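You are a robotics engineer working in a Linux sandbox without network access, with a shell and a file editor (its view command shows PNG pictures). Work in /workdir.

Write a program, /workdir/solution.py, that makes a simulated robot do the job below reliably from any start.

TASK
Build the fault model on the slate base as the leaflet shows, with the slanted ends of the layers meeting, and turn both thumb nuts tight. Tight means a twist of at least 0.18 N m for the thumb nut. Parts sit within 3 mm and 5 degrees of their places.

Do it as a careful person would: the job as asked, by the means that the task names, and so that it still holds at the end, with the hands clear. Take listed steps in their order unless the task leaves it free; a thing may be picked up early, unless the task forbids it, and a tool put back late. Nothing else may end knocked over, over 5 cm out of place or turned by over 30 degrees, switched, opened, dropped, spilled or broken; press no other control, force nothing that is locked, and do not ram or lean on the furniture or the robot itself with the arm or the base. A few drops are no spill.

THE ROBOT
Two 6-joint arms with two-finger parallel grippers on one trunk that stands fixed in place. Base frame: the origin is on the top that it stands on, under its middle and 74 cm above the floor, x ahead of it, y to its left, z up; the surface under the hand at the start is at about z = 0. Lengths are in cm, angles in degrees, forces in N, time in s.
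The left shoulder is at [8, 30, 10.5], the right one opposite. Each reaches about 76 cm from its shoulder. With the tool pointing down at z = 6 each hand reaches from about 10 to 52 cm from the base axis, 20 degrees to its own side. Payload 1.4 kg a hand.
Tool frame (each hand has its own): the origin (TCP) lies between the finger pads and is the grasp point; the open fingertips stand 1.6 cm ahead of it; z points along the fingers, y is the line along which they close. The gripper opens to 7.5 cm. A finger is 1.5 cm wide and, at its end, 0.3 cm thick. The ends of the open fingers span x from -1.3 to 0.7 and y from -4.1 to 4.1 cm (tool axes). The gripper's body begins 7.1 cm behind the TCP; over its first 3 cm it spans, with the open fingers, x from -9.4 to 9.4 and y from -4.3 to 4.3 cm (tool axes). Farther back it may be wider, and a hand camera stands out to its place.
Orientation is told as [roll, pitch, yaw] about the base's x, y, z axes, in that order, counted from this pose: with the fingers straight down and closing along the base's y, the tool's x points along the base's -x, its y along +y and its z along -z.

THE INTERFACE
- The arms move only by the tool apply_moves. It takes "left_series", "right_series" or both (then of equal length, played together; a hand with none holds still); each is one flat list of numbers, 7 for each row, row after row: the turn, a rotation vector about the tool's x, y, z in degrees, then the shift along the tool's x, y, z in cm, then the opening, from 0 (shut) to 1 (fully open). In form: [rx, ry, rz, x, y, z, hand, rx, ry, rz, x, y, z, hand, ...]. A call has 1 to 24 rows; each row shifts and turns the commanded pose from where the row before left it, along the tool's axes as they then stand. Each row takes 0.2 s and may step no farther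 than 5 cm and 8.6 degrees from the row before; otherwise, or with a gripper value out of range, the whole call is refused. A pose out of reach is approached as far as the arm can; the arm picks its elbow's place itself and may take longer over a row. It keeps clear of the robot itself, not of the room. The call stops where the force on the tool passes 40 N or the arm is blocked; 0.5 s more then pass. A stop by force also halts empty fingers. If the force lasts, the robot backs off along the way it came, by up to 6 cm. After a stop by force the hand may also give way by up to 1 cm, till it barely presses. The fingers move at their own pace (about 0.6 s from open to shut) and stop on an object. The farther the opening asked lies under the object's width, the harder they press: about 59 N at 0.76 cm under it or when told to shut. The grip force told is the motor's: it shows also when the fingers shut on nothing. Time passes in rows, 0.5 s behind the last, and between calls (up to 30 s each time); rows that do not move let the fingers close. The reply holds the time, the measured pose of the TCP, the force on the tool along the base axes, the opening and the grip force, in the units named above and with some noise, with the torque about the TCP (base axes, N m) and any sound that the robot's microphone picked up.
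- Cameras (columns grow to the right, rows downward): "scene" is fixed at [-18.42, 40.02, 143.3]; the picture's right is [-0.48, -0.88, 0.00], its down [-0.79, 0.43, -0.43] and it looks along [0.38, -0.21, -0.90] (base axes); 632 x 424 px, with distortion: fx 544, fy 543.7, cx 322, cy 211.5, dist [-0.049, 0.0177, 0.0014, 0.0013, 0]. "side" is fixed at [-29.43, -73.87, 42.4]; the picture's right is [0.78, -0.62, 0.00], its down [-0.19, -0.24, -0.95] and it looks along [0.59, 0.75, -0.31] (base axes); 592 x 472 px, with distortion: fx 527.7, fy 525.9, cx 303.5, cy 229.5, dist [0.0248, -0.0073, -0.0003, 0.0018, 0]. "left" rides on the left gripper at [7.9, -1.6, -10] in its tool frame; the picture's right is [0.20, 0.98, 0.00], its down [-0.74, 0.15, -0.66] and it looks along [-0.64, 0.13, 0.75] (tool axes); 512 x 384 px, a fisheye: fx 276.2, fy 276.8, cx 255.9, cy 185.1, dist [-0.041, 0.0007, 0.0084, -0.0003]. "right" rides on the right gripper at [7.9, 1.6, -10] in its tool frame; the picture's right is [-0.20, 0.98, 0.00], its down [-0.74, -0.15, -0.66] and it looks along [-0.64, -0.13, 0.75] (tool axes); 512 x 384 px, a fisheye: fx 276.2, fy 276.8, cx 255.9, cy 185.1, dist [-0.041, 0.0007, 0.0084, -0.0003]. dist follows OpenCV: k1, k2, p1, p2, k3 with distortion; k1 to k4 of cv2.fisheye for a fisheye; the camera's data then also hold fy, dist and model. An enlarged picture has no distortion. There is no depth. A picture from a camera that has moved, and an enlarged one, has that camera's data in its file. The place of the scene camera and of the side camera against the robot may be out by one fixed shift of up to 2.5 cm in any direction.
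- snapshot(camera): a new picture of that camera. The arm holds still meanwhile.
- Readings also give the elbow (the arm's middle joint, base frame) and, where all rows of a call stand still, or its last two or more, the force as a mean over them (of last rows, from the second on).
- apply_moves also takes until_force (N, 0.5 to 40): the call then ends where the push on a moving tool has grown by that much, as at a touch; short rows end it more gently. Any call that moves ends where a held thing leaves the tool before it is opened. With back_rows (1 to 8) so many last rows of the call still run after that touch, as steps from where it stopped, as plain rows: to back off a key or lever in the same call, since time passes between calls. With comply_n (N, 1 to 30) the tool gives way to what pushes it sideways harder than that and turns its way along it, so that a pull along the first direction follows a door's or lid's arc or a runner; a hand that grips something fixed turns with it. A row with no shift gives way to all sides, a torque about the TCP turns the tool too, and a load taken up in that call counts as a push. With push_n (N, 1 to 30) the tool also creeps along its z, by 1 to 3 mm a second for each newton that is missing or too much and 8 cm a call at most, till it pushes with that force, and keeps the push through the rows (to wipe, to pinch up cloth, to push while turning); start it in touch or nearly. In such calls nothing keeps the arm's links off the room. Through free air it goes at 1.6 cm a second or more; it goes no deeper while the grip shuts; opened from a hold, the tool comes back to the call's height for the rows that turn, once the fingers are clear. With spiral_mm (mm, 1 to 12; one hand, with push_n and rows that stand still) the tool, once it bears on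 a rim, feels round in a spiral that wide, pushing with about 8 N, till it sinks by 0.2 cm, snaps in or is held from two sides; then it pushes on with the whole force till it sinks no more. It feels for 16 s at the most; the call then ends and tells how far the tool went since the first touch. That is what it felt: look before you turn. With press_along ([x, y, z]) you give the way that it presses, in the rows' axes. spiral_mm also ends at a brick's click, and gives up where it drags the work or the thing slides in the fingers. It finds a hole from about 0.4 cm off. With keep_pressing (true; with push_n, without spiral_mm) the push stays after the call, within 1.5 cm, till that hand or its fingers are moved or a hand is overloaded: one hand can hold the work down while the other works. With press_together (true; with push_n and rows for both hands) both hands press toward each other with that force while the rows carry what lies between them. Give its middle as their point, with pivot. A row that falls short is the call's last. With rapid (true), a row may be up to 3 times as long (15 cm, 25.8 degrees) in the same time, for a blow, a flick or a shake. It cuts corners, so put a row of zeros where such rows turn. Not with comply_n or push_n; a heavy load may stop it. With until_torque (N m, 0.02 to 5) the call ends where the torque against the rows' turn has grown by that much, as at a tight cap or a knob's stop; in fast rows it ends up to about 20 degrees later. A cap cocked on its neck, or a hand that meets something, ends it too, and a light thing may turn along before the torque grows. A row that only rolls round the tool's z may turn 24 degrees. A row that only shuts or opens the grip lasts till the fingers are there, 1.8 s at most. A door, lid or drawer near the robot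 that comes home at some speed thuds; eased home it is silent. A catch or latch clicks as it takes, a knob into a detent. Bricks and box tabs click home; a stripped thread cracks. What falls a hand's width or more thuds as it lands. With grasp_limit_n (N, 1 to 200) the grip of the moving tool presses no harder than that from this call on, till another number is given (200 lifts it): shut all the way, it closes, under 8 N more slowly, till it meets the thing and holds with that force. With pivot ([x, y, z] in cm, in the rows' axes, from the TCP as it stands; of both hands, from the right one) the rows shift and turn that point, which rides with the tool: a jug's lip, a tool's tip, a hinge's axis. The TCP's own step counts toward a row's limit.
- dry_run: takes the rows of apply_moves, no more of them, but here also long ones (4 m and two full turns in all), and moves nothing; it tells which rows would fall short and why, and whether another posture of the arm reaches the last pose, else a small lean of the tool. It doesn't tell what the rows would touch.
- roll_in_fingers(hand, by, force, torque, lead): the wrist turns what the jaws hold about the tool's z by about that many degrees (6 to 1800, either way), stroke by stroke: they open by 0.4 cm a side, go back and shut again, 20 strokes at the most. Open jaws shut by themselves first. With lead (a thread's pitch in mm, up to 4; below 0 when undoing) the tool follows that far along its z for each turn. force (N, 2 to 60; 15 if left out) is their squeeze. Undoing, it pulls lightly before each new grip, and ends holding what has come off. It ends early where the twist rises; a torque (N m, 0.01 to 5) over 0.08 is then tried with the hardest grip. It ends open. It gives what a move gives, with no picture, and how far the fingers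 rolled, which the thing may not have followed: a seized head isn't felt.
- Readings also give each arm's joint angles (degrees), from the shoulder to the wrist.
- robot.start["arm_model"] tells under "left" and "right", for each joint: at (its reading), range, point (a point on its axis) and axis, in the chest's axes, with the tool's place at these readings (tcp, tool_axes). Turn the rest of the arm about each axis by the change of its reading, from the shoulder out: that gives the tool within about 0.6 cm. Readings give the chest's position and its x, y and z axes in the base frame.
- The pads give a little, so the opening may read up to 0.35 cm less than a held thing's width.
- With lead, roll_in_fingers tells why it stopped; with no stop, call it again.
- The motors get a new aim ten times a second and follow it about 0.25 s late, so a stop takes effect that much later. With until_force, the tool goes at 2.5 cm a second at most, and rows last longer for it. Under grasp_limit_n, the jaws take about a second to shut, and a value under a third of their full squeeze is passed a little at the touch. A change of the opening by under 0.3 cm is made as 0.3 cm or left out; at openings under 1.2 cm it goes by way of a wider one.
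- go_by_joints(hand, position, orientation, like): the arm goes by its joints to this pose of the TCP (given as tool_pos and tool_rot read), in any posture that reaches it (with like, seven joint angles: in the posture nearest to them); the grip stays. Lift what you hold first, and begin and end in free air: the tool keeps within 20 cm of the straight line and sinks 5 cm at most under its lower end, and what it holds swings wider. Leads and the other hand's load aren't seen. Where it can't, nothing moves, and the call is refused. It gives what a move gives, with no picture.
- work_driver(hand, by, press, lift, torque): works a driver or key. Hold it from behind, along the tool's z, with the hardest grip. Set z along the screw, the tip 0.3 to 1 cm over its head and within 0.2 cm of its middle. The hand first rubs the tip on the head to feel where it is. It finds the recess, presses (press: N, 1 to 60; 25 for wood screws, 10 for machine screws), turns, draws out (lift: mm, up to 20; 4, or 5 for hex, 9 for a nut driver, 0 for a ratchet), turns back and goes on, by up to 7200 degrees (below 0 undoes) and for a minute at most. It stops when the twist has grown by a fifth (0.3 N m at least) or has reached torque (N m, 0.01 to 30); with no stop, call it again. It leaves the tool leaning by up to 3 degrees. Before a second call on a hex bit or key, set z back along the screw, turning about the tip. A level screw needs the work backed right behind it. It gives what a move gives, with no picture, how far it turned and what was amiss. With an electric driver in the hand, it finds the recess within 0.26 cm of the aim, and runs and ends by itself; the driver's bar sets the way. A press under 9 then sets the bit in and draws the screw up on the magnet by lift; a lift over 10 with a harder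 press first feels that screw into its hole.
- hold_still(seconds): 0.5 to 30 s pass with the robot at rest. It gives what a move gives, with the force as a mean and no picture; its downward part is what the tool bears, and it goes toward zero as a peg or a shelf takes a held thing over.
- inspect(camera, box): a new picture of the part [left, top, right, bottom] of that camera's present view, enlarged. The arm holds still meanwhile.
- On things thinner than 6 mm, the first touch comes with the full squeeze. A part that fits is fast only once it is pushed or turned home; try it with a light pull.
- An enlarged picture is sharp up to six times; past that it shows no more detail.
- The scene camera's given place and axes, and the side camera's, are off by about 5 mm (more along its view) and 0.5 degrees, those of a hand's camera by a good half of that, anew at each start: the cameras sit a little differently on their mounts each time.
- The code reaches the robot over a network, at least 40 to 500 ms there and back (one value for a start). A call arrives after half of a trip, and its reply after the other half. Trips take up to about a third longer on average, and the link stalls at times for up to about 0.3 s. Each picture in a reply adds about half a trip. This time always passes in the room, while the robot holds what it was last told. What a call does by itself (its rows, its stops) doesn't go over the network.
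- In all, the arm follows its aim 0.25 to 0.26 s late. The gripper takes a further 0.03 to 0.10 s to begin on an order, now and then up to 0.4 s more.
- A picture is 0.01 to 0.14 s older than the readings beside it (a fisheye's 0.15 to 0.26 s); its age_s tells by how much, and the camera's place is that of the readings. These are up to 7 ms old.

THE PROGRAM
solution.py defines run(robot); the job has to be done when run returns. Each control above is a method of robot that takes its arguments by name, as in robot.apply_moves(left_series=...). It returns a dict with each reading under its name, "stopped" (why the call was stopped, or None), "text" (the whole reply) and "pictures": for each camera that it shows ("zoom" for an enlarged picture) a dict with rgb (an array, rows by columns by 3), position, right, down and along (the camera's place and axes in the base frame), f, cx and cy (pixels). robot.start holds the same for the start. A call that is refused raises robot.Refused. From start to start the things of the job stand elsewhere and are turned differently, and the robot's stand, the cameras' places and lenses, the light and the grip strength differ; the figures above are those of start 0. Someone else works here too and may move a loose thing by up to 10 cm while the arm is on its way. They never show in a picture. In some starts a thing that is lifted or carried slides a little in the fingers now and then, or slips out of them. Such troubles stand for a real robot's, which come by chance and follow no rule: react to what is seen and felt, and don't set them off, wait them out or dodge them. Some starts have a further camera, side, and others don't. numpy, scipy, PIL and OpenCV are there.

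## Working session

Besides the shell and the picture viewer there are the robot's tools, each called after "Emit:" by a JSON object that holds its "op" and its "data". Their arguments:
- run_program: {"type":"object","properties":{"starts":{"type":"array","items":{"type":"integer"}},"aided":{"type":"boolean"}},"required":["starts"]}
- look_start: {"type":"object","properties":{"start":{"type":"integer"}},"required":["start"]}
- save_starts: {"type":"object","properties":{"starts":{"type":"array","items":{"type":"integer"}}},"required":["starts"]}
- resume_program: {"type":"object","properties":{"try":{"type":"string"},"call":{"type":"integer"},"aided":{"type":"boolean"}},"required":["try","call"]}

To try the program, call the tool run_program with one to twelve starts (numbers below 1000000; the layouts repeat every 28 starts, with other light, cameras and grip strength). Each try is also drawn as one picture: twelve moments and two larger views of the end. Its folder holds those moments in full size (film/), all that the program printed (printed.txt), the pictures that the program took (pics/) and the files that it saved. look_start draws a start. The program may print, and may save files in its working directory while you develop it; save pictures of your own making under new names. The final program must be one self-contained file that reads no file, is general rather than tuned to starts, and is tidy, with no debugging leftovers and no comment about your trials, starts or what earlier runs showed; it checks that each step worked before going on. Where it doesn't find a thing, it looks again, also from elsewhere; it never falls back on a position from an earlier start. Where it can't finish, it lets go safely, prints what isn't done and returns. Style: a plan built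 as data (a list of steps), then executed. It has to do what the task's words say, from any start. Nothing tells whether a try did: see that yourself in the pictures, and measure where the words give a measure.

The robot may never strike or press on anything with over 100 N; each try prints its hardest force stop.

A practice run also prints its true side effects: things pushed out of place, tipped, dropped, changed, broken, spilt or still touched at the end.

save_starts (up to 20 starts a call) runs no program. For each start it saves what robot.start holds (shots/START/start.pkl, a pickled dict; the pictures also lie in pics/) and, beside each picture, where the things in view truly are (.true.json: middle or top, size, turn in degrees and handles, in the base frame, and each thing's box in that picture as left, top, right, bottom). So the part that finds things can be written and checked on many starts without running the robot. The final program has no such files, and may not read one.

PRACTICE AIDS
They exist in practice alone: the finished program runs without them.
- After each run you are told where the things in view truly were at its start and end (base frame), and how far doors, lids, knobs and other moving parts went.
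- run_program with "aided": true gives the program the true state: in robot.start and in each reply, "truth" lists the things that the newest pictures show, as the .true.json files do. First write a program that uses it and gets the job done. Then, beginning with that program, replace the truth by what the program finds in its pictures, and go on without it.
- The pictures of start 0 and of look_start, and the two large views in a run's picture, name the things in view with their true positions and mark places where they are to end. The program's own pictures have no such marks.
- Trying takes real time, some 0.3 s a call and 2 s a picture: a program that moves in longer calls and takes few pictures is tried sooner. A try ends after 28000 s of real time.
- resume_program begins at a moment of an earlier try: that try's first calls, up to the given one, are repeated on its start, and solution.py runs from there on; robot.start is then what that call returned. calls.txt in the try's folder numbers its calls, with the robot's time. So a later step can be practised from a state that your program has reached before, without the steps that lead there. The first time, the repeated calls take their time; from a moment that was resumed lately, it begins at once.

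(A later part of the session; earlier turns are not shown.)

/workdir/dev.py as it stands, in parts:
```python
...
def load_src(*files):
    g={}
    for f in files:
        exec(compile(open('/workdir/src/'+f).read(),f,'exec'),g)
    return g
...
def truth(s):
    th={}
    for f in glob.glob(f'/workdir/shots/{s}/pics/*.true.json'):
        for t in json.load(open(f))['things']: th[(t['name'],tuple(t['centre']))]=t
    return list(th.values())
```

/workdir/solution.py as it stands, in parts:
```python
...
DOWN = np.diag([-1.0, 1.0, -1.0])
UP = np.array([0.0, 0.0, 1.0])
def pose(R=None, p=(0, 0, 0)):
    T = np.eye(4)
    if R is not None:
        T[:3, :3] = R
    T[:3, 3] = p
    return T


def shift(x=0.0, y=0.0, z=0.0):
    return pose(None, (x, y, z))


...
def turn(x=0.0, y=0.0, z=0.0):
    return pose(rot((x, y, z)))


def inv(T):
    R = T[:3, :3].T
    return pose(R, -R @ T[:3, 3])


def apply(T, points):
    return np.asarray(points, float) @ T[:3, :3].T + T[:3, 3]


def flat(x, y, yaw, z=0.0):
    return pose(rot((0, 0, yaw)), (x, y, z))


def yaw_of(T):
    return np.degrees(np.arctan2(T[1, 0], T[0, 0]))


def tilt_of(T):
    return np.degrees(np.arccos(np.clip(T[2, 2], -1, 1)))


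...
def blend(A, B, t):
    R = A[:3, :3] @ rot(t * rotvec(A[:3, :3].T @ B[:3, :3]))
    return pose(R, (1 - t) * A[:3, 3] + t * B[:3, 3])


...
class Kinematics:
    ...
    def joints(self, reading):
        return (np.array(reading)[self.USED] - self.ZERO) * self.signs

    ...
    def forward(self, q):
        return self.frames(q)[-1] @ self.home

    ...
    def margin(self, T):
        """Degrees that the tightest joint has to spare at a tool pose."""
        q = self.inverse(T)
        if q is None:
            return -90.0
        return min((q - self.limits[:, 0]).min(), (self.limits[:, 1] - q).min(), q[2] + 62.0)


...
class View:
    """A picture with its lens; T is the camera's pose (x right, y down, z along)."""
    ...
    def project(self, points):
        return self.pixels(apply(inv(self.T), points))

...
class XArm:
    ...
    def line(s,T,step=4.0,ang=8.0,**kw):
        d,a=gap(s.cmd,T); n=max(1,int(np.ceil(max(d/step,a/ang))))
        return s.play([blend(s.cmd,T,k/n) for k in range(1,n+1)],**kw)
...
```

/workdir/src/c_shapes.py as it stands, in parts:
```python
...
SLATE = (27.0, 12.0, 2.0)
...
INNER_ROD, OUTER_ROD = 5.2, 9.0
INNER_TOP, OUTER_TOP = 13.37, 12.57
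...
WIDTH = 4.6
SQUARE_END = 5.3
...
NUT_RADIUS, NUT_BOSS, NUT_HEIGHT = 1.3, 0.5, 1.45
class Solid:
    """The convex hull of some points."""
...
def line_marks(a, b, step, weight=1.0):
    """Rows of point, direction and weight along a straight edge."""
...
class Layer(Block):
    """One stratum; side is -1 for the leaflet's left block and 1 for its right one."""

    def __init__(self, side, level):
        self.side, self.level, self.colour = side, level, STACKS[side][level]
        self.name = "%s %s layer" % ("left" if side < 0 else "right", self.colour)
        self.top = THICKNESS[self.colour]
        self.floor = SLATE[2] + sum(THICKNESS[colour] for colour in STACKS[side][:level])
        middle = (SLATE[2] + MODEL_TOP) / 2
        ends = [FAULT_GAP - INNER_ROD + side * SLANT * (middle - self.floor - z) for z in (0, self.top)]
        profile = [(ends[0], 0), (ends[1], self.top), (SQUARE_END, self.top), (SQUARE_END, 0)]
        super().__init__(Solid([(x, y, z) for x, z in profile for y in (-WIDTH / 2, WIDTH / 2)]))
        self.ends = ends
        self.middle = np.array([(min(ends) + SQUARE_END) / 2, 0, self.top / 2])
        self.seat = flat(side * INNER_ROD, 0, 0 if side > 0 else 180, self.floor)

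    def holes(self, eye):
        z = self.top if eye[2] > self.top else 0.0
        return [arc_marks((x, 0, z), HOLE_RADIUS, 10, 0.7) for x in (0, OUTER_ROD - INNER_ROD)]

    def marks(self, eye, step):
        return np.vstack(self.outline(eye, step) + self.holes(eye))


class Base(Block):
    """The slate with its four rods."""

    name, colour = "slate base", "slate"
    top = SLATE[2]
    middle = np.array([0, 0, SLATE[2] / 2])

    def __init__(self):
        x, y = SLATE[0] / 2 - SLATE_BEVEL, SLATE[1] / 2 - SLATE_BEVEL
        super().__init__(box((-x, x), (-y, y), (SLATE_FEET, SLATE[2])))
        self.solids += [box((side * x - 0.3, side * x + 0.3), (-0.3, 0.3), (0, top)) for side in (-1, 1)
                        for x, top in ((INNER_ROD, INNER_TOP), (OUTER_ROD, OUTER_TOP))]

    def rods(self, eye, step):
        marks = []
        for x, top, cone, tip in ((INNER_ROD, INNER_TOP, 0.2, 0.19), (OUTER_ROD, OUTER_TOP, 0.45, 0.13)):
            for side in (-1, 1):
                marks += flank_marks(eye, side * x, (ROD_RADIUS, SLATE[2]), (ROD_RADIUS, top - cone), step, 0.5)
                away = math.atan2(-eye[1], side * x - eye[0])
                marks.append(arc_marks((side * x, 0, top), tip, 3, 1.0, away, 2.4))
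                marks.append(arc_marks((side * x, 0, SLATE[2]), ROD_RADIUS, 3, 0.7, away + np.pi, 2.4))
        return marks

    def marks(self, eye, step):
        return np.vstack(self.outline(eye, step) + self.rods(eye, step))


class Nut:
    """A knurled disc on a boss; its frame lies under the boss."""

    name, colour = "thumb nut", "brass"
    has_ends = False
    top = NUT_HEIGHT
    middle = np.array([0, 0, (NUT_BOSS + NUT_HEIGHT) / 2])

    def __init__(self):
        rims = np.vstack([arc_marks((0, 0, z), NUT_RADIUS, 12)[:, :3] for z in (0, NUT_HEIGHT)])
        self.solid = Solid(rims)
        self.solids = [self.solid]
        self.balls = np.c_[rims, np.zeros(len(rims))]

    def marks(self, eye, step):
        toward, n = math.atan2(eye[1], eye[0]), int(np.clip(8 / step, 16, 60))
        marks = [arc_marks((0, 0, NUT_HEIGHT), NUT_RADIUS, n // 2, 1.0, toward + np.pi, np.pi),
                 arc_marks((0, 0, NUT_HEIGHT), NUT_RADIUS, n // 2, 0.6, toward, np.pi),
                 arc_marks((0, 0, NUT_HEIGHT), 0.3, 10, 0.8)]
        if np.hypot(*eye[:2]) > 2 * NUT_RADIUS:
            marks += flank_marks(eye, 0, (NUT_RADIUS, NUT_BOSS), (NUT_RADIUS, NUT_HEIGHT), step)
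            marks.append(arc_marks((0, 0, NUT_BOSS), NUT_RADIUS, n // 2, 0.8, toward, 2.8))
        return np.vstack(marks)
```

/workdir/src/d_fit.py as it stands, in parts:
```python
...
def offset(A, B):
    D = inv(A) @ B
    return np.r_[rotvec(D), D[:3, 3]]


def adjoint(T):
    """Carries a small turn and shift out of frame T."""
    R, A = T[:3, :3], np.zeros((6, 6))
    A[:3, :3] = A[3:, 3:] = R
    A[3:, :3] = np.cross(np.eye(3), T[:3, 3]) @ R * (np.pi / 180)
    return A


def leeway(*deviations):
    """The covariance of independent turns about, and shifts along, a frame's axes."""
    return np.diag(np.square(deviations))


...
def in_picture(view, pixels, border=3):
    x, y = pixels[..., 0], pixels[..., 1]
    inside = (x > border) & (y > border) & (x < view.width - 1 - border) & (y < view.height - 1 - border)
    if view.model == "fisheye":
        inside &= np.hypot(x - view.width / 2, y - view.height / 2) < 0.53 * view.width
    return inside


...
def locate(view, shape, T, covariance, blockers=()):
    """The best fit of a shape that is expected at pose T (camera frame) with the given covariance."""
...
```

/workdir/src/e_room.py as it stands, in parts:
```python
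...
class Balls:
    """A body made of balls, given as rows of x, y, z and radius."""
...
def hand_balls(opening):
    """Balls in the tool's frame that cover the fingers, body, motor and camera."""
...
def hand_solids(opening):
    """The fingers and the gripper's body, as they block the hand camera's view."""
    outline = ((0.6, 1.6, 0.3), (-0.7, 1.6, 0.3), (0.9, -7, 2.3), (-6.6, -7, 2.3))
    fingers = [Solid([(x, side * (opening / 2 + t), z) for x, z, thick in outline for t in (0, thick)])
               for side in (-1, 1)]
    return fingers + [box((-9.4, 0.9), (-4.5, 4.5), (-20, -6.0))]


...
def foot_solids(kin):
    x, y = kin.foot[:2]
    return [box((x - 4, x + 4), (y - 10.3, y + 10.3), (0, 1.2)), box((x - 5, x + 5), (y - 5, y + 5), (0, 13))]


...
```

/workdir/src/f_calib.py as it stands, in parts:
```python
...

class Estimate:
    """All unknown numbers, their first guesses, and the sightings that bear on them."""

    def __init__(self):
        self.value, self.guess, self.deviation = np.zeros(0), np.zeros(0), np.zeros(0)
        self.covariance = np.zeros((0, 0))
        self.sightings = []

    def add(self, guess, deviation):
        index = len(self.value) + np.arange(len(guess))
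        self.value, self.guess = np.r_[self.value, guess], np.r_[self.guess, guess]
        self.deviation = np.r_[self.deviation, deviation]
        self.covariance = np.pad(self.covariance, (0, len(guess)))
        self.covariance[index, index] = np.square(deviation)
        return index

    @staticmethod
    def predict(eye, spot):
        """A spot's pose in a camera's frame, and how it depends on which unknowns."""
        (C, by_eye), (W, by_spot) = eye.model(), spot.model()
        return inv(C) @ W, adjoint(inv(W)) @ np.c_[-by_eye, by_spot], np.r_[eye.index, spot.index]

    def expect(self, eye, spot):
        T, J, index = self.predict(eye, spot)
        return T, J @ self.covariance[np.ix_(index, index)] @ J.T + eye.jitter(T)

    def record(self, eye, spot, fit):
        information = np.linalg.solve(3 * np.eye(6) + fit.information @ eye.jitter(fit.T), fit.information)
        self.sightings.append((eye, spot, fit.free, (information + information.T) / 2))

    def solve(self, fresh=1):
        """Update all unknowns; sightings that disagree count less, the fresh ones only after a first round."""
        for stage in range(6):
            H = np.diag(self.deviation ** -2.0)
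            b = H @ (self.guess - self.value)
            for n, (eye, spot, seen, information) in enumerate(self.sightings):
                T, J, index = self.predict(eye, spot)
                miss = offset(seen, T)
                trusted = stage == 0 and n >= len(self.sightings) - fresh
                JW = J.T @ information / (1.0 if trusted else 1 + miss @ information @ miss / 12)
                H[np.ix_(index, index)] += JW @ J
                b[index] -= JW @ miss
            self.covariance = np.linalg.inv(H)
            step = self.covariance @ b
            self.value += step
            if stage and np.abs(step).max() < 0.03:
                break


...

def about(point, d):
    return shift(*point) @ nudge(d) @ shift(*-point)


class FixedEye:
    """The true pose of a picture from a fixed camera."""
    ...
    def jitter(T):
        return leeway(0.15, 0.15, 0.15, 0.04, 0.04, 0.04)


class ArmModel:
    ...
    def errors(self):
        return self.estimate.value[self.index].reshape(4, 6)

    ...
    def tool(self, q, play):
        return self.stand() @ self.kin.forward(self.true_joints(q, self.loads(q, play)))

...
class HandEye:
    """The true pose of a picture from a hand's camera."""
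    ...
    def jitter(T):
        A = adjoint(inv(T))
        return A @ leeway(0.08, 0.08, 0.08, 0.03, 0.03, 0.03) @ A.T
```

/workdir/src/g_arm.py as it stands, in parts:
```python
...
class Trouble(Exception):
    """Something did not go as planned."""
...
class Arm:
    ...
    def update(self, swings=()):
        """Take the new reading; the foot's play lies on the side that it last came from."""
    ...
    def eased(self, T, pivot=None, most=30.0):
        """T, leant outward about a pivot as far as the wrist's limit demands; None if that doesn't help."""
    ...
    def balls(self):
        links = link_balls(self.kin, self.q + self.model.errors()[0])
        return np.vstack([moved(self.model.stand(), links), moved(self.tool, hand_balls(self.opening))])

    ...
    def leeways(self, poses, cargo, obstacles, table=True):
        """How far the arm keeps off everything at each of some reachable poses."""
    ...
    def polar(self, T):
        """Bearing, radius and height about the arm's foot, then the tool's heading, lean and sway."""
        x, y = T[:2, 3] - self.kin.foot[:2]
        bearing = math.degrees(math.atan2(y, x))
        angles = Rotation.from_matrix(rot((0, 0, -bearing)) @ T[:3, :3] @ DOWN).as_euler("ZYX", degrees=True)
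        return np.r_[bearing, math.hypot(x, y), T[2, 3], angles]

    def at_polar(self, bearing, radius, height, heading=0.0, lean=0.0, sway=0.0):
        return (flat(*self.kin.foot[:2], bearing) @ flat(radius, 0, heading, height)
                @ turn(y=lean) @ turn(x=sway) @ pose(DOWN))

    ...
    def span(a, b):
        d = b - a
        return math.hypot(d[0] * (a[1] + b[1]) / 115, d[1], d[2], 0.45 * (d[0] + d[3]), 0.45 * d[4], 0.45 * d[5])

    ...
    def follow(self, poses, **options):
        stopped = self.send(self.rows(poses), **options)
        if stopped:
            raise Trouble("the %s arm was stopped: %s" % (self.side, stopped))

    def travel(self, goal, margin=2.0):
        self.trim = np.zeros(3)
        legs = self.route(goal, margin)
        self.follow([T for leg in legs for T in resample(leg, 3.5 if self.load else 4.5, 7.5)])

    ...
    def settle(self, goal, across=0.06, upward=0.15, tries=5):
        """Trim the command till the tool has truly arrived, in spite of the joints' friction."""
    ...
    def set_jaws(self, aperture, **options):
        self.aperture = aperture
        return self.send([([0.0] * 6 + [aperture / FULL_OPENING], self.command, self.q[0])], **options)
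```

View /tmp/m.png

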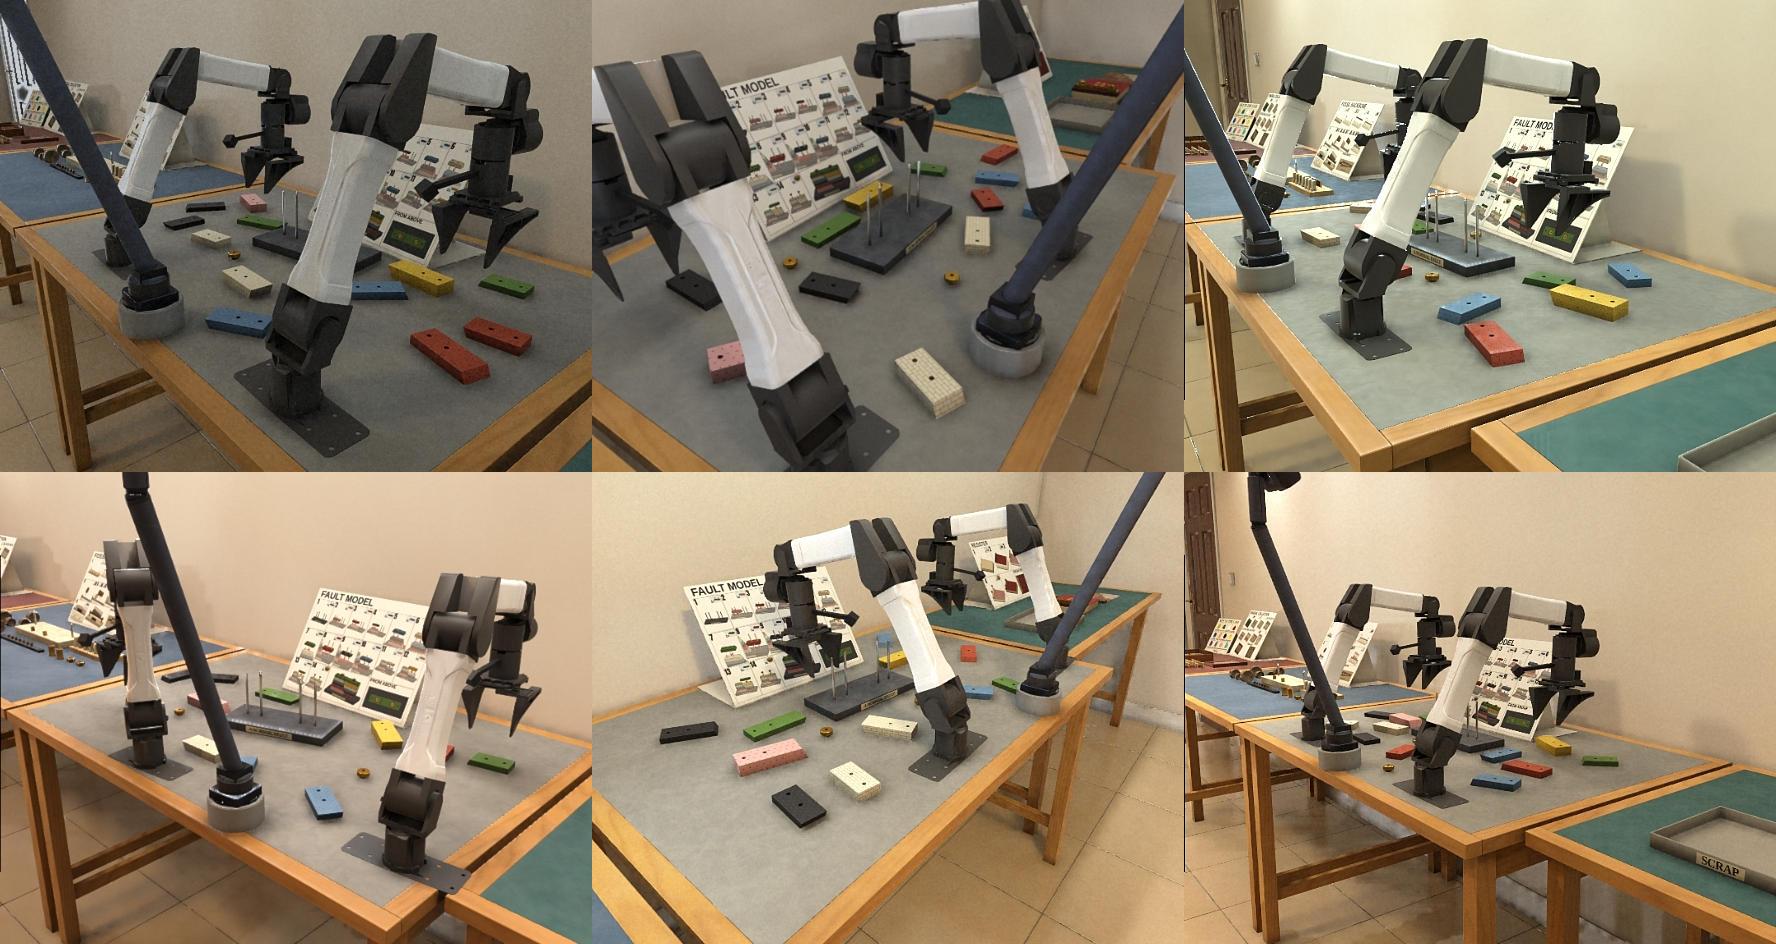

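```bash
cd /workdir && cat >> src/c_shapes.py <<'P'


class Leaflet:
    """A board that leans back from its front edge, at -y."""

    name, colour = "leaflet", "paper"
    has_ends = True
    FACE = np.array([(-21, -9.65, 0), (21, -9.65, 0), (21, 4.5, 26.5), (-21, 4.5, 26.5)])
    middle = FACE.mean(0)

    def __init__(self):
        self.solid = Solid(np.vstack([self.FACE, [(-21, 9.65, 0), (21, 9.65, 0)]]))
        self.solids = [self.solid]

    def marks(self, eye, step):
        return np.vstack([line_marks(a, b, step) for a, b in zip(self.FACE, np.roll(self.FACE, 1, 0))])
P
python3 - <<'P'
s=open('/workdir/src/f_calib.py').read()
a=s.index('class Estimate:'); b=s.index('def about(')
s=s[:a]+'''class Estimate:
    """All unknown numbers; the newest sightings are weighed anew each time, older ones are folded in."""

    WINDOW = 45

    def __init__(self):
        self.value, self.pull = np.zeros(0), np.zeros(0)
        self.information, self.covariance = np.zeros((0, 0)), np.zeros((0, 0))
        self.sightings, self.fresh = [], 0

    def add(self, guess, deviation):
        index, variance = len(self.value) + np.arange(len(guess)), np.square(deviation)
        self.value, self.pull = np.r_[self.value, guess], np.r_[self.pull, guess / variance]
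        self.information, self.covariance = (np.pad(M, (0, len(guess))) for M in (self.information, self.covariance))
        self.information[index, index], self.covariance[index, index] = 1 / variance, variance
        return index

    @staticmethod
    def predict(eye, spot):
        """A spot's pose in a camera's frame, and how it depends on which unknowns."""
        (C, by_eye), (W, by_spot) = eye.model(), spot.model()
        return inv(C) @ W, adjoint(inv(W)) @ np.c_[-by_eye, by_spot], np.r_[eye.index, spot.index]

    def expect(self, eye, spot):
        T, J, index = self.predict(eye, spot)
        return T, J @ self.covariance[np.ix_(index, index)] @ J.T + eye.jitter(T)

    def record(self, eye, spot, fit):
        information = np.linalg.solve(3 * np.eye(6) + fit.information @ eye.jitter(fit.T), fit.information)
        self.sightings.append((eye, spot, fit.free, (information + information.T) / 2))
        self.fresh += 1

    def weigh_in(self, sighting, H, b, trusted=False):
        """Add a sighting to the normal equations; one that disagrees counts less."""
        eye, spot, seen, information = sighting
        T, J, index = self.predict(eye, spot)
        miss = offset(seen, T)
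        JW = J.T @ information / (1.0 if trusted else 1 + miss @ information @ miss / 12)
        H[np.ix_(index, index)] += JW @ J
        b[index] += JW @ (J @ self.value[index] - miss)

    def solve(self):
        for stage in range(6):
            H, b = self.information.copy(), self.pull.copy()
            for age, sighting in enumerate(reversed(self.sightings)):
                self.weigh_in(sighting, H, b, stage == 0 and age < self.fresh)
            self.covariance = np.linalg.inv(H)
            before, self.value = self.value, self.covariance @ b
            if stage and np.abs(self.value - before).max() < 0.03:
                break
        self.fresh = 0
        while len(self.sightings) > self.WINDOW:
            self.weigh_in(self.sightings.pop(0), self.information, self.pull)


class Spot:
    """Where a thing rests, for as long as nobody moves it."""

    def __init__(self, estimate, T, slack, swivel):
        self.estimate = estimate
        self.index = estimate.add((T[0, 3], T[1, 3], yaw_of(T)), (slack, slack, swivel))
        self.rest = inv(flat(*estimate.value[self.index])) @ T

    def model(self):
        x, y, yaw = self.estimate.value[self.index]
        return flat(x, y, yaw) @ self.rest, adjoint(shift(x, y))[:, [3, 4, 2]]


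class Guess:
    """A pose that is only tried out."""

    index = np.zeros(0, int)

    def __init__(self, T):
        self.T = T

    def model(self):
        return self.T, np.zeros((6, 0))


'''+s[b:]
open('/workdir/src/f_calib.py','w').write(s)
P
cat > src/h_room.py <<'P'
# ---------------------------------------------------------------- what the robot knows of the room


class Thing:
    """Something that rests at a spot, is built onto the base, is in a hand, or is missing."""

    def __init__(self, shape):
        self.shape, self.name = shape, shape.name
        self.spot = self.base = self.seat = None

    @property
    def placed(self):
        return self.spot is not None or self.base is not None

    @property
    def T(self):
        return self.base.T @ self.seat if self.base else self.spot.model()[0]

    @property
    def centre(self):
        return apply(self.T, self.shape.middle)


class Room:
    def __init__(self, robot):
        self.robot, self.reading = robot, robot.start
        self.estimate = Estimate()
        self.scene = self.estimate.add(np.zeros(6), FixedEye.DEVIATION)
        self.arms = [Arm(self, "left"), Arm(self, "right")]
        self.base, self.leaflet = Thing(Base()), Thing(Leaflet())
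        self.layers = [Thing(Layer(side, level)) for side in (-1, 1) for level in range(6)]
        self.nuts = [Thing(Nut()), Thing(Nut())]
        self.things = [self.base, self.leaflet] + self.layers + self.nuts
        self.fixtures = [(solid, np.eye(4)) for solid in [POLE] + sum((foot_solids(arm.kin) for arm in self.arms), [])]

    def other(self, arm):
        return self.arms[arm is self.arms[0]]

    def bodies(self, without=()):
        return [(solid, T) for thing in self.things if thing.placed and thing not in without
                for T in [thing.T] for solid in thing.shape.solids]

    def obstacles(self, arm, without=()):
        return self.fixtures + self.bodies(without) + [(Balls(self.other(arm).balls()), np.eye(4))]

    def rest(self, seconds=0.5):
        self.reading = self.robot.hold_still(seconds=seconds)
        for arm in self.arms:
            arm.update()

    # Pictures

    def view(self, picture, arm=None):
        view = View(picture)
        view.arm = arm
        view.eye = HandEye(arm.model, arm.q, arm.play, view.T) if arm else FixedEye(self.estimate, self.scene, view.T)
        view.T = view.eye.model()[0]
        view.robot = [(Balls(other.balls()), np.eye(4), 0.7) for other in self.arms if other is not arm]
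        view.robot += [(solid, arm.tool, 0.15) for solid in hand_solids(arm.opening + 0.2)] if arm else []
        view.robot += [(other.load.shape.solid, other.tool @ inv(other.grasp), 0.2) for other in self.arms if other.load]
        return view

    def snapshot(self, arm=None):
        """A picture from a hand's camera, or from the scene camera."""
        if arm:
            self.rest()
        camera = arm.side if arm else "scene"
        return self.view(self.robot.snapshot(camera=camera)["pictures"][camera], arm)

    def zoom(self, view, points, border):
        """An enlarged picture of the part of a view that holds some points."""
        pixels = view.project(points)
        size = np.array([view.width, view.height])
        low, high = np.clip(pixels.min(0) - border, 0, size - 24), np.clip(pixels.max(0) + border, 24, size)
        reply = self.robot.inspect(camera=view.arm.side if view.arm else "scene", box=[int(v) for v in (*low, *high)])
        return self.view(reply["pictures"]["zoom"], view.arm)

    def blockers(self, view, thing):
        back = inv(view.T)
        found = [(body, T, 0.05) for body, T in self.bodies([thing]) if not (thing.base and body in thing.base.shape.solids[:1])]
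        found += [entry for entry in view.robot if entry[0] is not thing.shape.solid]
        return [(body, back @ T, grow) for body, T, grow in found]

    def fit(self, view, thing, spot, extra=0.0):
        """Fit a thing near a spot; extra is a further covariance. Gives the fit with its pose in the room."""
        view.T = view.eye.model()[0]
        T, covariance = self.estimate.expect(view.eye, spot)
        centre = apply(T, thing.shape.middle)
        if centre[2] < 1 or not in_picture(view, view.pixels(centre), -0.3 * view.width):
            return Fit(T)
        fit = locate(view, thing.shape, T, 2 * covariance + extra, self.blockers(view, thing))
        fit.world = view.T @ fit.T
        note_fit(view, thing, fit)  # dev
        return fit

    def pin(self, view, thing, fit, slack=3.0, swivel=10.0, T=None):
        """Give a thing a new spot, from a fit."""
        T = fit.world if T is None else T
        thing.spot = Spot(self.estimate, flat(T[0, 3], T[1, 3], yaw_of(T)), slack, swivel)
        self.estimate.record(view.eye, thing.spot, fit)
        self.estimate.solve()

    def learn_from(self, view, without=()):
        """Let all loose things that a hand's camera shows clearly sharpen the estimate."""
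        for thing in [self.base] + self.layers:
            if thing.spot and thing not in without and np.linalg.norm(thing.centre - view.T[:3, 3]) < 45:
                fit = self.fit(view, thing, thing.spot)
                if fit.count >= 40 and fit.score > thing.shape.clear:
                    self.estimate.record(view.eye, thing.spot, fit)
        if self.estimate.fresh:
            self.estimate.solve()

    def refind(self, view, thing, slack, swivel):
        """Look for a thing close to its spot; whether it is there."""
        fit = self.fit(view, thing, thing.spot, leeway(0, 0, swivel, slack, slack, 0))
        if fit.count < 20 or fit.score < thing.shape.clear:
            return False
        self.pin(view, thing, fit, slack, swivel, thing.T)
        return True

    def see_load(self, view, covariance):
        """Measure how the thing lies in the fingers; whether it is there."""
        arm = view.arm
        view.T = view.eye.model()[0]
        fit = locate(view, arm.load.shape, inv(view.T) @ arm.tool @ inv(arm.grasp), covariance, self.blockers(view, arm.load))
        note_fit(view, arm.load, fit)  # dev
        if fit.count < 20 or fit.score < arm.load.shape.clear - 0.1:
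            return False
        arm.grasp = inv(view.T @ fit.T) @ arm.tool
        return True
P
python3 - <<'P'
s=open('/workdir/src/c_shapes.py').read()
s=s.replace('''    """One stratum; side is -1 for the leaflet's left block and 1 for its right one."""
''','''    """One stratum; side is -1 for the leaflet's left block and 1 for its right one."""

    clear = 0.7
''')
s=s.replace('''    top = SLATE[2]
''','''    top, clear = SLATE[2], 0.55
''')
s=s.replace('''    top = NUT_HEIGHT
''','''    top, clear = NUT_HEIGHT, 0.6
''')
open('/workdir/src/c_shapes.py','w').write(s)
P
cat > src/j_skills.py <<'P'
# ---------------------------------------------------------------- handling layers

LIFT = 4.5
WIDE = 7.2


def grasp_pose(along, lift, lean, way=1):
    """The tool's pose in a thing's frame, with the fingertips at along and lift.

    The camera is on the side of way * x, and the hand leans toward it.
    """
    return (shift(along, 0, lift + FINGER_HALF * abs(math.sin(math.radians(lean)))) @ turn(z=90 + 90 * way)
            @ pose(DOWN) @ turn(y=-lean) @ shift(z=-FINGER_REACH))


def layer_grasp(shape, along, lean, way=1):
    return grasp_pose(along, shape.top / 5, lean, way)


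def park(arm):
    if abs(arm.q[0] - 95 * arm.outward) > 5:
        arm.travel(arm.at_polar(95 * arm.outward, 24, 14, 0, -8))


def can_take(room, arm, thing, T, grasp, spare=2.0):
    """The jaws' aperture with which an arm can take a thing at pose T, or put it there; else None."""
    low = T @ grasp
    if arm.margin(low) < SPARE + spare:
        return None
    high = arm.eased(shift(z=LIFT) @ low, most=6)
    if high is None:
        return None
    obstacles = room.fixtures + room.bodies([thing])
    for aperture in thing.shape.apertures:
        if arm.leeways([low, blend(low, high, 0.4), high], hand_balls(aperture), obstacles, False).min() > 0.35:
            return aperture
    return None


def on_rods(room, arm, layer, grasp, height, most=14.0):
    """The tool's pose that holds a layer's underside at a height over its seat."""
    at = room.base.T @ shift(z=height - layer.shape.floor) @ layer.shape.seat
    return arm.eased(at @ grasp, at[:3, 3], most)


def release_height(room, arm, layer, grasp):
    """How low a layer can be brought before the hand would touch a rod or the other block."""
    obstacles = room.fixtures + room.bodies([layer] + [t for t in room.layers if t.base and t.shape.side == layer.shape.side])
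    obstacles = [entry for entry in obstacles if entry[0] is not room.base.shape.solid]
    for height in np.arange(layer.shape.floor + 0.15, INNER_TOP - 2, 0.4):
        T = on_rods(room, arm, layer, grasp, height, 4)
        if T is not None and arm.leeways([T], hand_balls(WIDTH + 1.6), obstacles).min() > 0.3:
            return height
    return None


def building_grasps(room, arm, layer):
    """The grasps with which an arm can put a layer on its rods, each with its cost, best first."""
    shape, found = layer.shape, []
    for lean, along in itertools.product((30, 25, 35, 20, 40), (0.0, 1.0, 2.0, 3.0)):
        grasp = layer_grasp(shape, along, lean)
        hover, entry = (on_rods(room, arm, layer, grasp, INNER_TOP + h) for h in (1.5, 0))
        low = None if hover is None or entry is None else release_height(room, arm, layer, grasp)
        if low is not None:
            tilt = tilt_of(entry @ inv(grasp))
            cost = (low - shape.floor) + 0.6 * tilt + abs(lean - 30) / 10 + 0.2 * abs(along - shape.middle[0])
            found.append((cost, grasp))
    return sorted(found, key=lambda entry: entry[0])


def pick(room, arm, thing, grasp, aperture):
    park(room.other(arm))
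    arm.aperture = aperture
    planned = thing.T
    arm.travel(arm.eased(shift(z=LIFT) @ planned @ grasp))
    view = room.snapshot(arm)
    if not room.refind(view, thing, 0.6, 3.0):
        raise Trouble("the %s is not where it was" % thing.name)
    room.learn_from(view, [thing])
    low = thing.T @ grasp
    arm.line(shift(z=0.5) @ low)
    arm.settle(shift(z=0.5) @ low, 0.15, 0.25)
    arm.line(low)
    arm.settle(low, 0.2, 0.12)
    arm.set_jaws(0.0)
    if abs(arm.opening - thing.shape.width) > 0.5:
        raise Trouble("the fingers missed the %s" % thing.name)
    arm.load, arm.grasp, thing.spot = thing, grasp, None
    arm.line(arm.eased(shift(z=LIFT) @ low))
    if not room.see_load(room.snapshot(arm), leeway(1.5, 3, 1.5, 0.4, 0.2, 0.3)):
        raise Trouble("the %s lies badly in the fingers" % thing.name)
    note_grasp(arm, grasp)  # dev


def put_down(room, arm, T, aperture):
    thing, low = arm.load, T @ arm.grasp
    arm.travel(arm.eased(shift(z=LIFT) @ low))
    arm.line(shift(z=0.5) @ low)
    arm.settle(shift(z=0.5) @ low, 0.3, 0.2)
    arm.line(shift(z=-0.05) @ low)
    arm.set_jaws(aperture)
    arm.load, thing.spot = None, Spot(room.estimate, T, 0.4, 2.0)
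    arm.line(arm.eased(shift(z=LIFT) @ low))


def thread_on(room, arm):
    layer = arm.load
    arm.travel(on_rods(room, arm, layer, arm.grasp, INNER_TOP + 1.5), 1.5)
    arm.settle(on_rods(room, arm, layer, arm.grasp, INNER_TOP + 1.5), 0.15, 0.3)
    view = room.snapshot(arm)
    if not room.refind(view, room.base, 0.1, 0.3):
        raise Trouble("the base is not where it was")
    room.see_load(view, leeway(1.5, 3, 1.5, 0.4, 0.2, 0.3))
    note_truth(room, arm, "hover")  # dev
    for height in (0.7, 0.3):
        goal = on_rods(room, arm, layer, arm.grasp, INNER_TOP + height)
        arm.line(goal)
        arm.settle(goal, 0.05, 0.15)
    note_truth(room, arm, "entry")  # dev
    for height in (-0.6, -1.7):
        goal = on_rods(room, arm, layer, arm.grasp, INNER_TOP + height)
        arm.line(goal, 0.4)
        log("   lag", goal[:3, 3] - arm.tool[:3, 3], room.reading[arm.side + "_force"])  # dev
    note_truth(room, arm, "in")  # dev
    low = release_height(room, arm, layer, arm.grasp)
    heights = np.linspace(INNER_TOP - 1.7, low, 2 + int(INNER_TOP - 1.7 - low))[1:]
    arm.follow([on_rods(room, arm, layer, arm.grasp, height) for height in heights])
    goal = on_rods(room, arm, layer, arm.grasp, low)
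    log("   lag", goal[:3, 3] - arm.tool[:3, 3], room.reading[arm.side + "_force"], "drop", low - layer.shape.floor)  # dev
    note_truth(room, arm, "low")  # dev
    arm.set_jaws(WIDTH + 1.6)
    arm.load, layer.base, layer.seat = None, room.base, layer.shape.seat
    back = goal @ shift(z=-3)
    arm.line(arm.eased(shift(*(room.base.T @ layer.seat)[:3, 0] * 2 + UP) @ back))
    note_truth(room, arm, "released", layer)  # dev
P
python3 - <<'P'
s=open('/workdir/src/c_shapes.py').read()
s=s.replace('''    clear = 0.7
''','''    clear, width, apertures = 0.7, WIDTH, (7.2, 6.0)
''')
s=s.replace('''    top, clear = NUT_HEIGHT, 0.6
''','''    top, clear, width, apertures = NUT_HEIGHT, 0.6, 2 * NUT_RADIUS, (5.0, 4.0)
''')
open('/workdir/src/c_shapes.py','w').write(s)
P
cat > src/x_dev.py <<'P'
import pickle, time, traceback
np.set_printoptions(precision=2,suppress=True,linewidth=190)
LOG=open('log.txt','w')
DEV={'n':0,'room':None}
def log(*a): print(*a,file=LOG,flush=True)
def note_move(arm,reply,stopped):
    heard=[l for l in reply['text'].split('\n') if l and not l.startswith(('left','right','time_s','chest','truth'))]
    if stopped or heard: log('   !!',reply['time_s'],arm.side,stopped,heard)
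def note_fit(view,thing,fit):
    if not hasattr(view,'fits'): view.fits=[]
    view.fits.append((thing.name,fit))
    if not hasattr(view,'no'):
        DEV['n']+=1; view.no=DEV['n']
    if not fit.count: return
    if not hasattr(view,'canvas'): view.canvas=cv2.resize(view.rgb,None,fx=2,fy=2,interpolation=cv2.INTER_CUBIC)
    px=view.pixels(apply(fit.T,fit.marks[:,:3]))
    for p,s in zip(px,fit.found):
        cv2.circle(view.canvas,tuple(int(round(v*16)) for v in ((p+0.5)*2-0.5)),16,(0,255,0) if s>0.4 else (255,0,0),-1,cv2.LINE_AA,4)
    cv2.putText(view.canvas,'%.2f'%fit.score,tuple(int(v) for v in px.mean(0)*2),0,0.6,(255,255,0),2)
    cv2.imwrite('fit_%03d.jpg'%view.no,view.canvas[...,::-1],[cv2.IMWRITE_JPEG_QUALITY,80])
    log('      fit',view.no,view.arm.side if view.arm else 'scene',thing.name,round(fit.score,2),fit.count)
def note_grasp(arm,grasp):
    log('   in hand',offset(inv(grasp),inv(arm.grasp)),'opening',arm.opening)
def note_truth(room,arm,tag,thing=None):
    if 'truth' not in room.robot.start: return
    thing=thing or arm.load
    r=room.robot.snapshot(camera=arm.side)
    W=arm.tool@inv(arm.grasp) if arm.load else thing.T
    B=[t for t in r['truth'] if t['name']=='slate base']
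    c=apply(W,thing.shape.middle)
    ts=[t for t in r['truth'] if t['name']==' '.join(thing.name.split()[-2:])]
    if ts and B:
        t=min(ts,key=lambda t:np.linalg.norm(t['centre']-c)); TB=flat(*B[0]['centre'][:2],yaw_of(room.base.T))
        log('   truth',tag,'est',apply(inv(room.base.T),c),round(tilt_of(W),1),'true',apply(inv(TB),t['centre']),t['tilt'],'base',B[0]['centre'],B[0]['yaw'],B[0]['tilt'],'t',room.reading['time_s'])
def from_truth(room,things):
    nuts=list(room.nuts)
    for t in things:
        T=flat(*t['centre'][:2],t['yaw'])
        if t['name']=='slate base': room.base.spot=Spot(room.estimate,T,0.3,1)
        elif t['name']=='leaflet': room.leaflet.spot=Spot(room.estimate,T,0.3,1)
        elif t['name']=='thumb nut' and nuts: nuts.pop(0).spot=Spot(room.estimate,T,0.3,1)
        elif t['name'].endswith(' layer'):
            l=min([l for l in room.layers if l.shape.colour==t['name'].split()[0]],key=lambda l:abs(SQUARE_END-min(l.shape.ends)-t['size'][0]))
            l.spot=Spot(room.estimate,T@turn(z=180 if l.shape.side<0 else 0)@shift(-l.shape.middle[0]),0.3,1)
P
cat > src/i_calibrate.py <<'P'
# ---------------------------------------------------------------- getting to know the arms


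def viewpoints(room, arm):
    """Free poses from which an arm's camera has the base well in view."""
    rng, found = np.random.default_rng(0), []
    target, obstacles = room.base.centre, room.fixtures + room.bodies()
    toward = arm.polar(shift(*target))[0]
    while len(found) < 60:
        T = arm.at_polar(toward + rng.uniform(-45, 45), rng.uniform(18, 45), rng.uniform(8, 22),
                         rng.uniform(-100, 100), rng.uniform(-40, 10), rng.uniform(-12, 12))
        ray = apply(inv(T), target) - CAMERA * (1, 0, 1)
        distance = np.linalg.norm(ray)
        if (distance < 42 and ray @ (-0.35, 0, 0.94) > 0.9 * distance and arm.margin(T) > 7
                and arm.leeways([T], hand_balls(FULL_OPENING), obstacles)[0] > 5):
            found.append(T)
    return found


def calibrate(room, arm):
    """Look at the base from the poses where the arm's model is least sure."""
    park(room.other(arm))
    poses, seen = viewpoints(room, arm), 0

    def doubt(T):
        q = arm.joints(T)
        eye = HandEye(arm.model, q, 0.0, arm.kin.forward(q))
        C, J = eye.model()
        J = adjoint(inv(C)) @ J * np.array([0.2, 0.2, 0.2, 1, 1, 1])[:, None]
        return np.trace(J @ room.estimate.covariance[np.ix_(eye.index, eye.index)] @ J.T)

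    for _ in range(12):
        here = arm.polar(arm.tool)
        T = poses.pop(int(np.argmax([doubt(T) / (60 + arm.span(here, arm.polar(T))) for T in poses])))
        arm.travel(T, 4.0 if seen < 2 else 2.5)
        view = room.snapshot(arm)
        fit = room.fit(view, room.base, room.base.spot)
        if fit.count >= 60 and fit.score > room.base.shape.clear:
            room.estimate.record(view.eye, room.base.spot, fit)
            room.estimate.solve()
            room.learn_from(view, [room.base])
            seen += 1
        if seen == 7:
            return
    raise Trouble("the %s hand's camera doesn't find the base" % arm.side)
P
cat > src/x_exp5.py <<'P'
def run(robot):
    room=Room(robot)
    from_truth(room,robot.start['truth'])
    for arm in room.arms: park(arm)
    from_truth(room,robot.snapshot(camera='scene')['truth'])
    arm=room.arms[1]
    calibrate(room,arm); log(arm.model.errors())
    side=1 if room.base.T[1,0]<0 else -1
    done=0
    for layer in room.layers:
        if not layer.spot: continue
        layer.shape.seat=flat(side*INNER_ROD,0,0 if side>0 else 180,2+done); layer.shape.floor=2+done; layer.shape.side=side
        for cost,grasp in building_grasps(room,arm,layer):
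            ap=can_take(room,arm,layer,layer.T,grasp)
            if ap: break
        else: continue
        log(layer.name,cost,grasp[:3,2:].T,ap,time.process_time())
        try:
            pick(room,arm,layer,grasp,ap); thread_on(room,arm); done+=layer.shape.top
        except Trouble as e:
            log(traceback.format_exc()); return
P
cat > build.sh <<'P'
#!/bin/bash
# usage: build.sh files...   (a_.. to h_.. are always included)
cd /workdir/src; python3 - "$@" <<'Q'
import sys,glob
fs=sorted(glob.glob('[a-w]_*.py'))+sys.argv[1:]
open('/workdir/solution.py','w').write('\n\n'.join(open(f).read().rstrip('\n')+'\n' for f in fs))
Q
P
cat > fake.py <<'P'
"""A kinematic stand-in for the robot, for checking planning offline (no pictures)."""
from dev import *
def load_all():
    os.makedirs('/tmp/w',exist_ok=True); os.chdir('/tmp/w')
    return load_src(*[os.path.basename(f) for f in sorted(glob.glob('/workdir/src/[a-w]_*.py'))],'x_dev.py')
class Fake:
    def __init__(s,g,n):
        s.g=g; s.start=pickle.load(open(f'/workdir/shots/{n}/start.pkl','rb')); s.r=dict(s.start); s.rows=0
        s.T={k:g['tool_pose'](s.start,k) for k in('left','right')}
    def apply_moves(s,**kw):
        g=s.g
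        for side in s.T:
            if side+'_series' in kw:
                for row in np.reshape(kw[side+'_series'],(-1,7)):
                    assert np.linalg.norm(row[:3])<=8.6 and np.linalg.norm(row[3:6])<=5
                    s.T[side]=s.T[side]@g['nudge'](row[:6]); s.rows+=1
                s.r=dict(s.r); s.r[side+'_tool_pos']=s.T[side][:3,3]; s.r[side+'_opening']=max(row[6]*7.5,s.r.get('stop_at',0))
                s.r[side+'_tool_rot']=g['Rotation'].from_matrix(s.T[side][:3,:3]@g['DOWN']).as_euler('xyz',degrees=True)
        s.r['text']=''; return s.r
    def hold_still(s,**kw): return s.r
P
cat > /tmp/t.py <<'P'
import sys,time; sys.path.insert(0,'/workdir')
from fake import *
g=load_all(); globals().update(g)
for n in range(0,28,3):
    room=Room(Fake(g,n)); from_truth(room,truth(n)); t0=time.time()
    for arm in room.arms: park(arm)
    arm=room.arms[1]; v=viewpoints(room,arm); t1=time.time()
    for T in v[:5]: arm.travel(T,4)
    t2=time.time()
    side=1 if room.base.T[1,0]<0 else -1
    L=[l for l in room.layers if l.shape.side==side]
    b=building_grasps(room,arm,L[0]); t3=time.time()
    print(n,round(t1-t0,1),round(t2-t1,1),round(t3-t2,1),room.robot.rows,[(round(c,1),G[0,3].round(1),round(tilt_of(G)-180)) for c,G in b[:3]],sum(not t.placed for t in room.things))
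P
python3 /tmp/t.py
```

```text
0 0.2 0.2 0.0 73 [(np.float64(2.2), np.float64(3.8), -30), (np.float64(2.4), np.float64(4.0), -40), (np.float64(2.5), np.float64(2.9), -35)] 0
3 0.3 0.3 0.1 98 [(np.float64(2.2), np.float64(3.8), -30), (np.float64(2.4), np.float64(4.0), -40), (np.float64(2.5), np.float64(2.9), -35)] 0
6 0.3 0.2 0.1 76 [(np.float64(1.8), np.float64(3.8), -30), (np.float64(2.4), np.float64(2.8), -30), (np.float64(2.4), np.float64(4.0), -40)] 0
9 0.9 0.2 0.0 73 [(np.float64(1.8), np.float64(3.8), -30), (np.float64(2.4), np.float64(4.0), -40), (np.float64(2.5), np.float64(2.9), -35)] 0
12 0.2 0.2 0.1 97 [(np.float64(1.8), np.float64(3.8), -30), (np.float64(2.4), np.float64(2.8), -30), (np.float64(2.4), np.float64(4.0), -40)] 0
15 0.3 0.3 0.1 91 [(np.float64(1.8), np.float64(3.8), -30), (np.float64(2.4), np.float64(2.8), -30), (np.float64(2.4), np.float64(4.0), -40)] 0
18 0.5 0.5 0.1 78 [(np.float64(1.8), np.float64(3.8), -30), (np.float64(2.4), np.float64(2.8), -30), (np.float64(2.4), np.float64(4.0), -40)] 1
21 0.3 0.2 0.1 78 [(np.float64(4.5), np.float64(0.7), -25), (np.float64(4.7), np.float64(0.5), -20), (np.float64(4.8), np.float64(0.8), -30)] 0
24 0.3 0.3 0.1 91 [(np.float64(1.8), np.float64(3.8), -30), (np.float64(2.4), np.float64(2.8), -30), (np.float64(2.4), np.float64(4.0), -40)] 0
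27 1.0 0.2 0.0 77 [(np.float64(2.4), np.float64(4.0), -40), (np.float64(2.5), np.float64(2.9), -35), (np.float64(2.7), np.float64(3.9), -35)] 0
```

```bash
cd /workdir && ./build.sh x_dev.py x_exp5.py
```

```text
(no output)
```

Emit:
{"op": "run_program", "data": {"starts": [15,1], "aided": true}}

```text
start 15: the program ran to its end; ended at 144 s after 115 calls; force stops 0; side effects: none; picture: runs/010_start15/film.png
truly, at the start (base frame, cm): slate base middle [34.9, 5.8, 6.7], turned -86.0 degrees; pink layer middle [18.3, 8.2, 1.2], turned -106.0 degrees; red layer middle [23.6, -34.9, 0.8], turned 62.0 degrees; black layer middle [36.2, 56.3, 0.7], turned 41.0 degrees; blue layer middle [15.8, -19.6, 0.8], turned -74.0 degrees; cream layer middle [43.7, 26.5, 1.0], turned 169.0 degrees; green layer middle [46.0, -31.2, 0.7], turned 10.0 degrees; red layer middle [35.6, -14.4, 0.8], turned 178.0 degrees; black layer middle [7.4, 10.8, 0.7], turned 176.0 degrees; blue layer middle [35.7, -23.3, 0.8], turned -2.0 degrees; cream layer middle [33.0, 30.4, 1.0], turned 86.0 degrees; yellow layer middle [53.2, -19.5, 1.2], turned -14.0 degrees; green layer middle [24.3, 44.8, 0.7], turned -103.0 degrees; thumb nut middle [26.3, 27.2, 0.7], turned 23.0 degrees; thumb nut middle [15.5, -3.9, 0.7], turned 95.0 degrees; leaflet middle [62.3, 8.8, 13.3], turned -89.0 degrees
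truly, at the end (base frame, cm): slate base middle [34.9, 5.8, 6.7], turned -86.0 degrees; pink layer middle [18.3, 8.2, 1.2], turned -106.0 degrees; red layer middle [35.2, 1.2, 3.0], turned 93.0 degrees; black layer middle [36.2, 56.3, 0.7], turned 41.0 degrees; blue layer middle [15.8, -19.6, 0.8], turned -74.0 degrees; cream layer middle [43.7, 26.5, 1.0], turned 169.0 degrees; green layer middle [35.3, -0.4, 4.5], turned 94.0 degrees; red layer middle [35.4, -0.2, 5.9], turned -87.0 degrees; black layer middle [7.4, 10.8, 0.7], turned 176.0 degrees; blue layer middle [35.7, -23.3, 0.8], turned -2.0 degrees; cream layer middle [33.0, 30.4, 1.0], turned 86.0 degrees; yellow layer middle [53.2, -19.5, 1.2], turned -14.0 degrees; green layer middle [24.3, 44.8, 0.7], turned -103.0 degrees; thumb nut middle [26.3, 27.2, 0.7], turned 23.0 degrees; thumb nut middle [15.5, -3.9, 0.7], turned 95.0 degrees; leaflet middle [62.3, 8.8, 13.3], turned -89.0 degrees

start 1: the program ran to its end; ended at 72 s after 54 calls; force stops 1, the hardest at 44 N; side effects: fm foot granite is still touched; picture: runs/010_start1/film.png
truly, at the start (base frame, cm): slate base middle [39.1, -17.5, 6.7], turned -90.0 degrees; pink layer middle [19.0, -14.1, 1.2], turned 122.0 degrees; red layer middle [18.9, -28.4, 0.8], turned -164.0 degrees; black layer middle [43.7, 25.3, 0.7], turned 101.0 degrees; blue layer middle [24.0, -39.1, 0.8], turned -104.0 degrees; cream layer middle [22.5, 10.1, 1.0], turned -150.0 degrees; green layer middle [22.7, -68.9, 0.7], turned -65.0 degrees; red layer middle [20.4, -56.1, 0.8], turned -69.0 degrees; black layer middle [26.9, 21.8, 0.7], turned 74.0 degrees; blue layer middle [53.6, -50.2, 0.8], turned -108.0 degrees; cream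 layer middle [52.2, 11.8, 1.0], turned -116.0 degrees; yellow layer middle [40.3, -43.7, 1.2], turned -140.0 degrees; green layer middle [41.9, 8.7, 0.7], turned 106.0 degrees; thumb nut middle [11.5, 11.4, 0.7], turned -3.0 degrees; thumb nut middle [10.1, -6.8, 0.7], turned 109.0 degrees; leaflet middle [62.3, -19.9, 13.3], turned -79.0 degrees
truly, at the end (base frame, cm): slate base middle [39.1, -17.5, 6.7], turned -90.0 degrees; pink layer middle [39.1, -21.8, 14.2], turned 89.0 degrees; red layer middle [18.9, -28.4, 0.8], turned -164.0 degrees; black layer middle [43.7, 25.3, 0.7], turned 101.0 degrees; blue layer middle [24.0, -39.1, 0.8], turned -104.0 degrees; cream layer middle [22.5, 10.1, 1.0], turned -150.0 degrees; green layer middle [22.7, -68.9, 0.7], turned -65.0 degrees; red layer middle [20.4, -56.1, 0.8], turned -69.0 degrees; black layer middle [26.9, 21.8, 0.7], turned 74.0 degrees; blue layer middle [53.6, -50.2, 0.8], turned -108.0 degrees; cream layer middle [52.2, 11.8, 1.0], turned -116.0 degrees; yellow layer middle [40.3, -43.7, 1.2], turned -140.0 degrees; green layer middle [41.9, 8.7, 0.7], turned 106.0 degrees; thumb nut middle [11.5, 11.4, 0.7], turned -3.0 degrees; thumb nut middle [10.1, -6.8, 0.7], turned 109.0 degrees; leaflet middle [62.3, -19.9, 13.3], turned -79.0 degrees
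```

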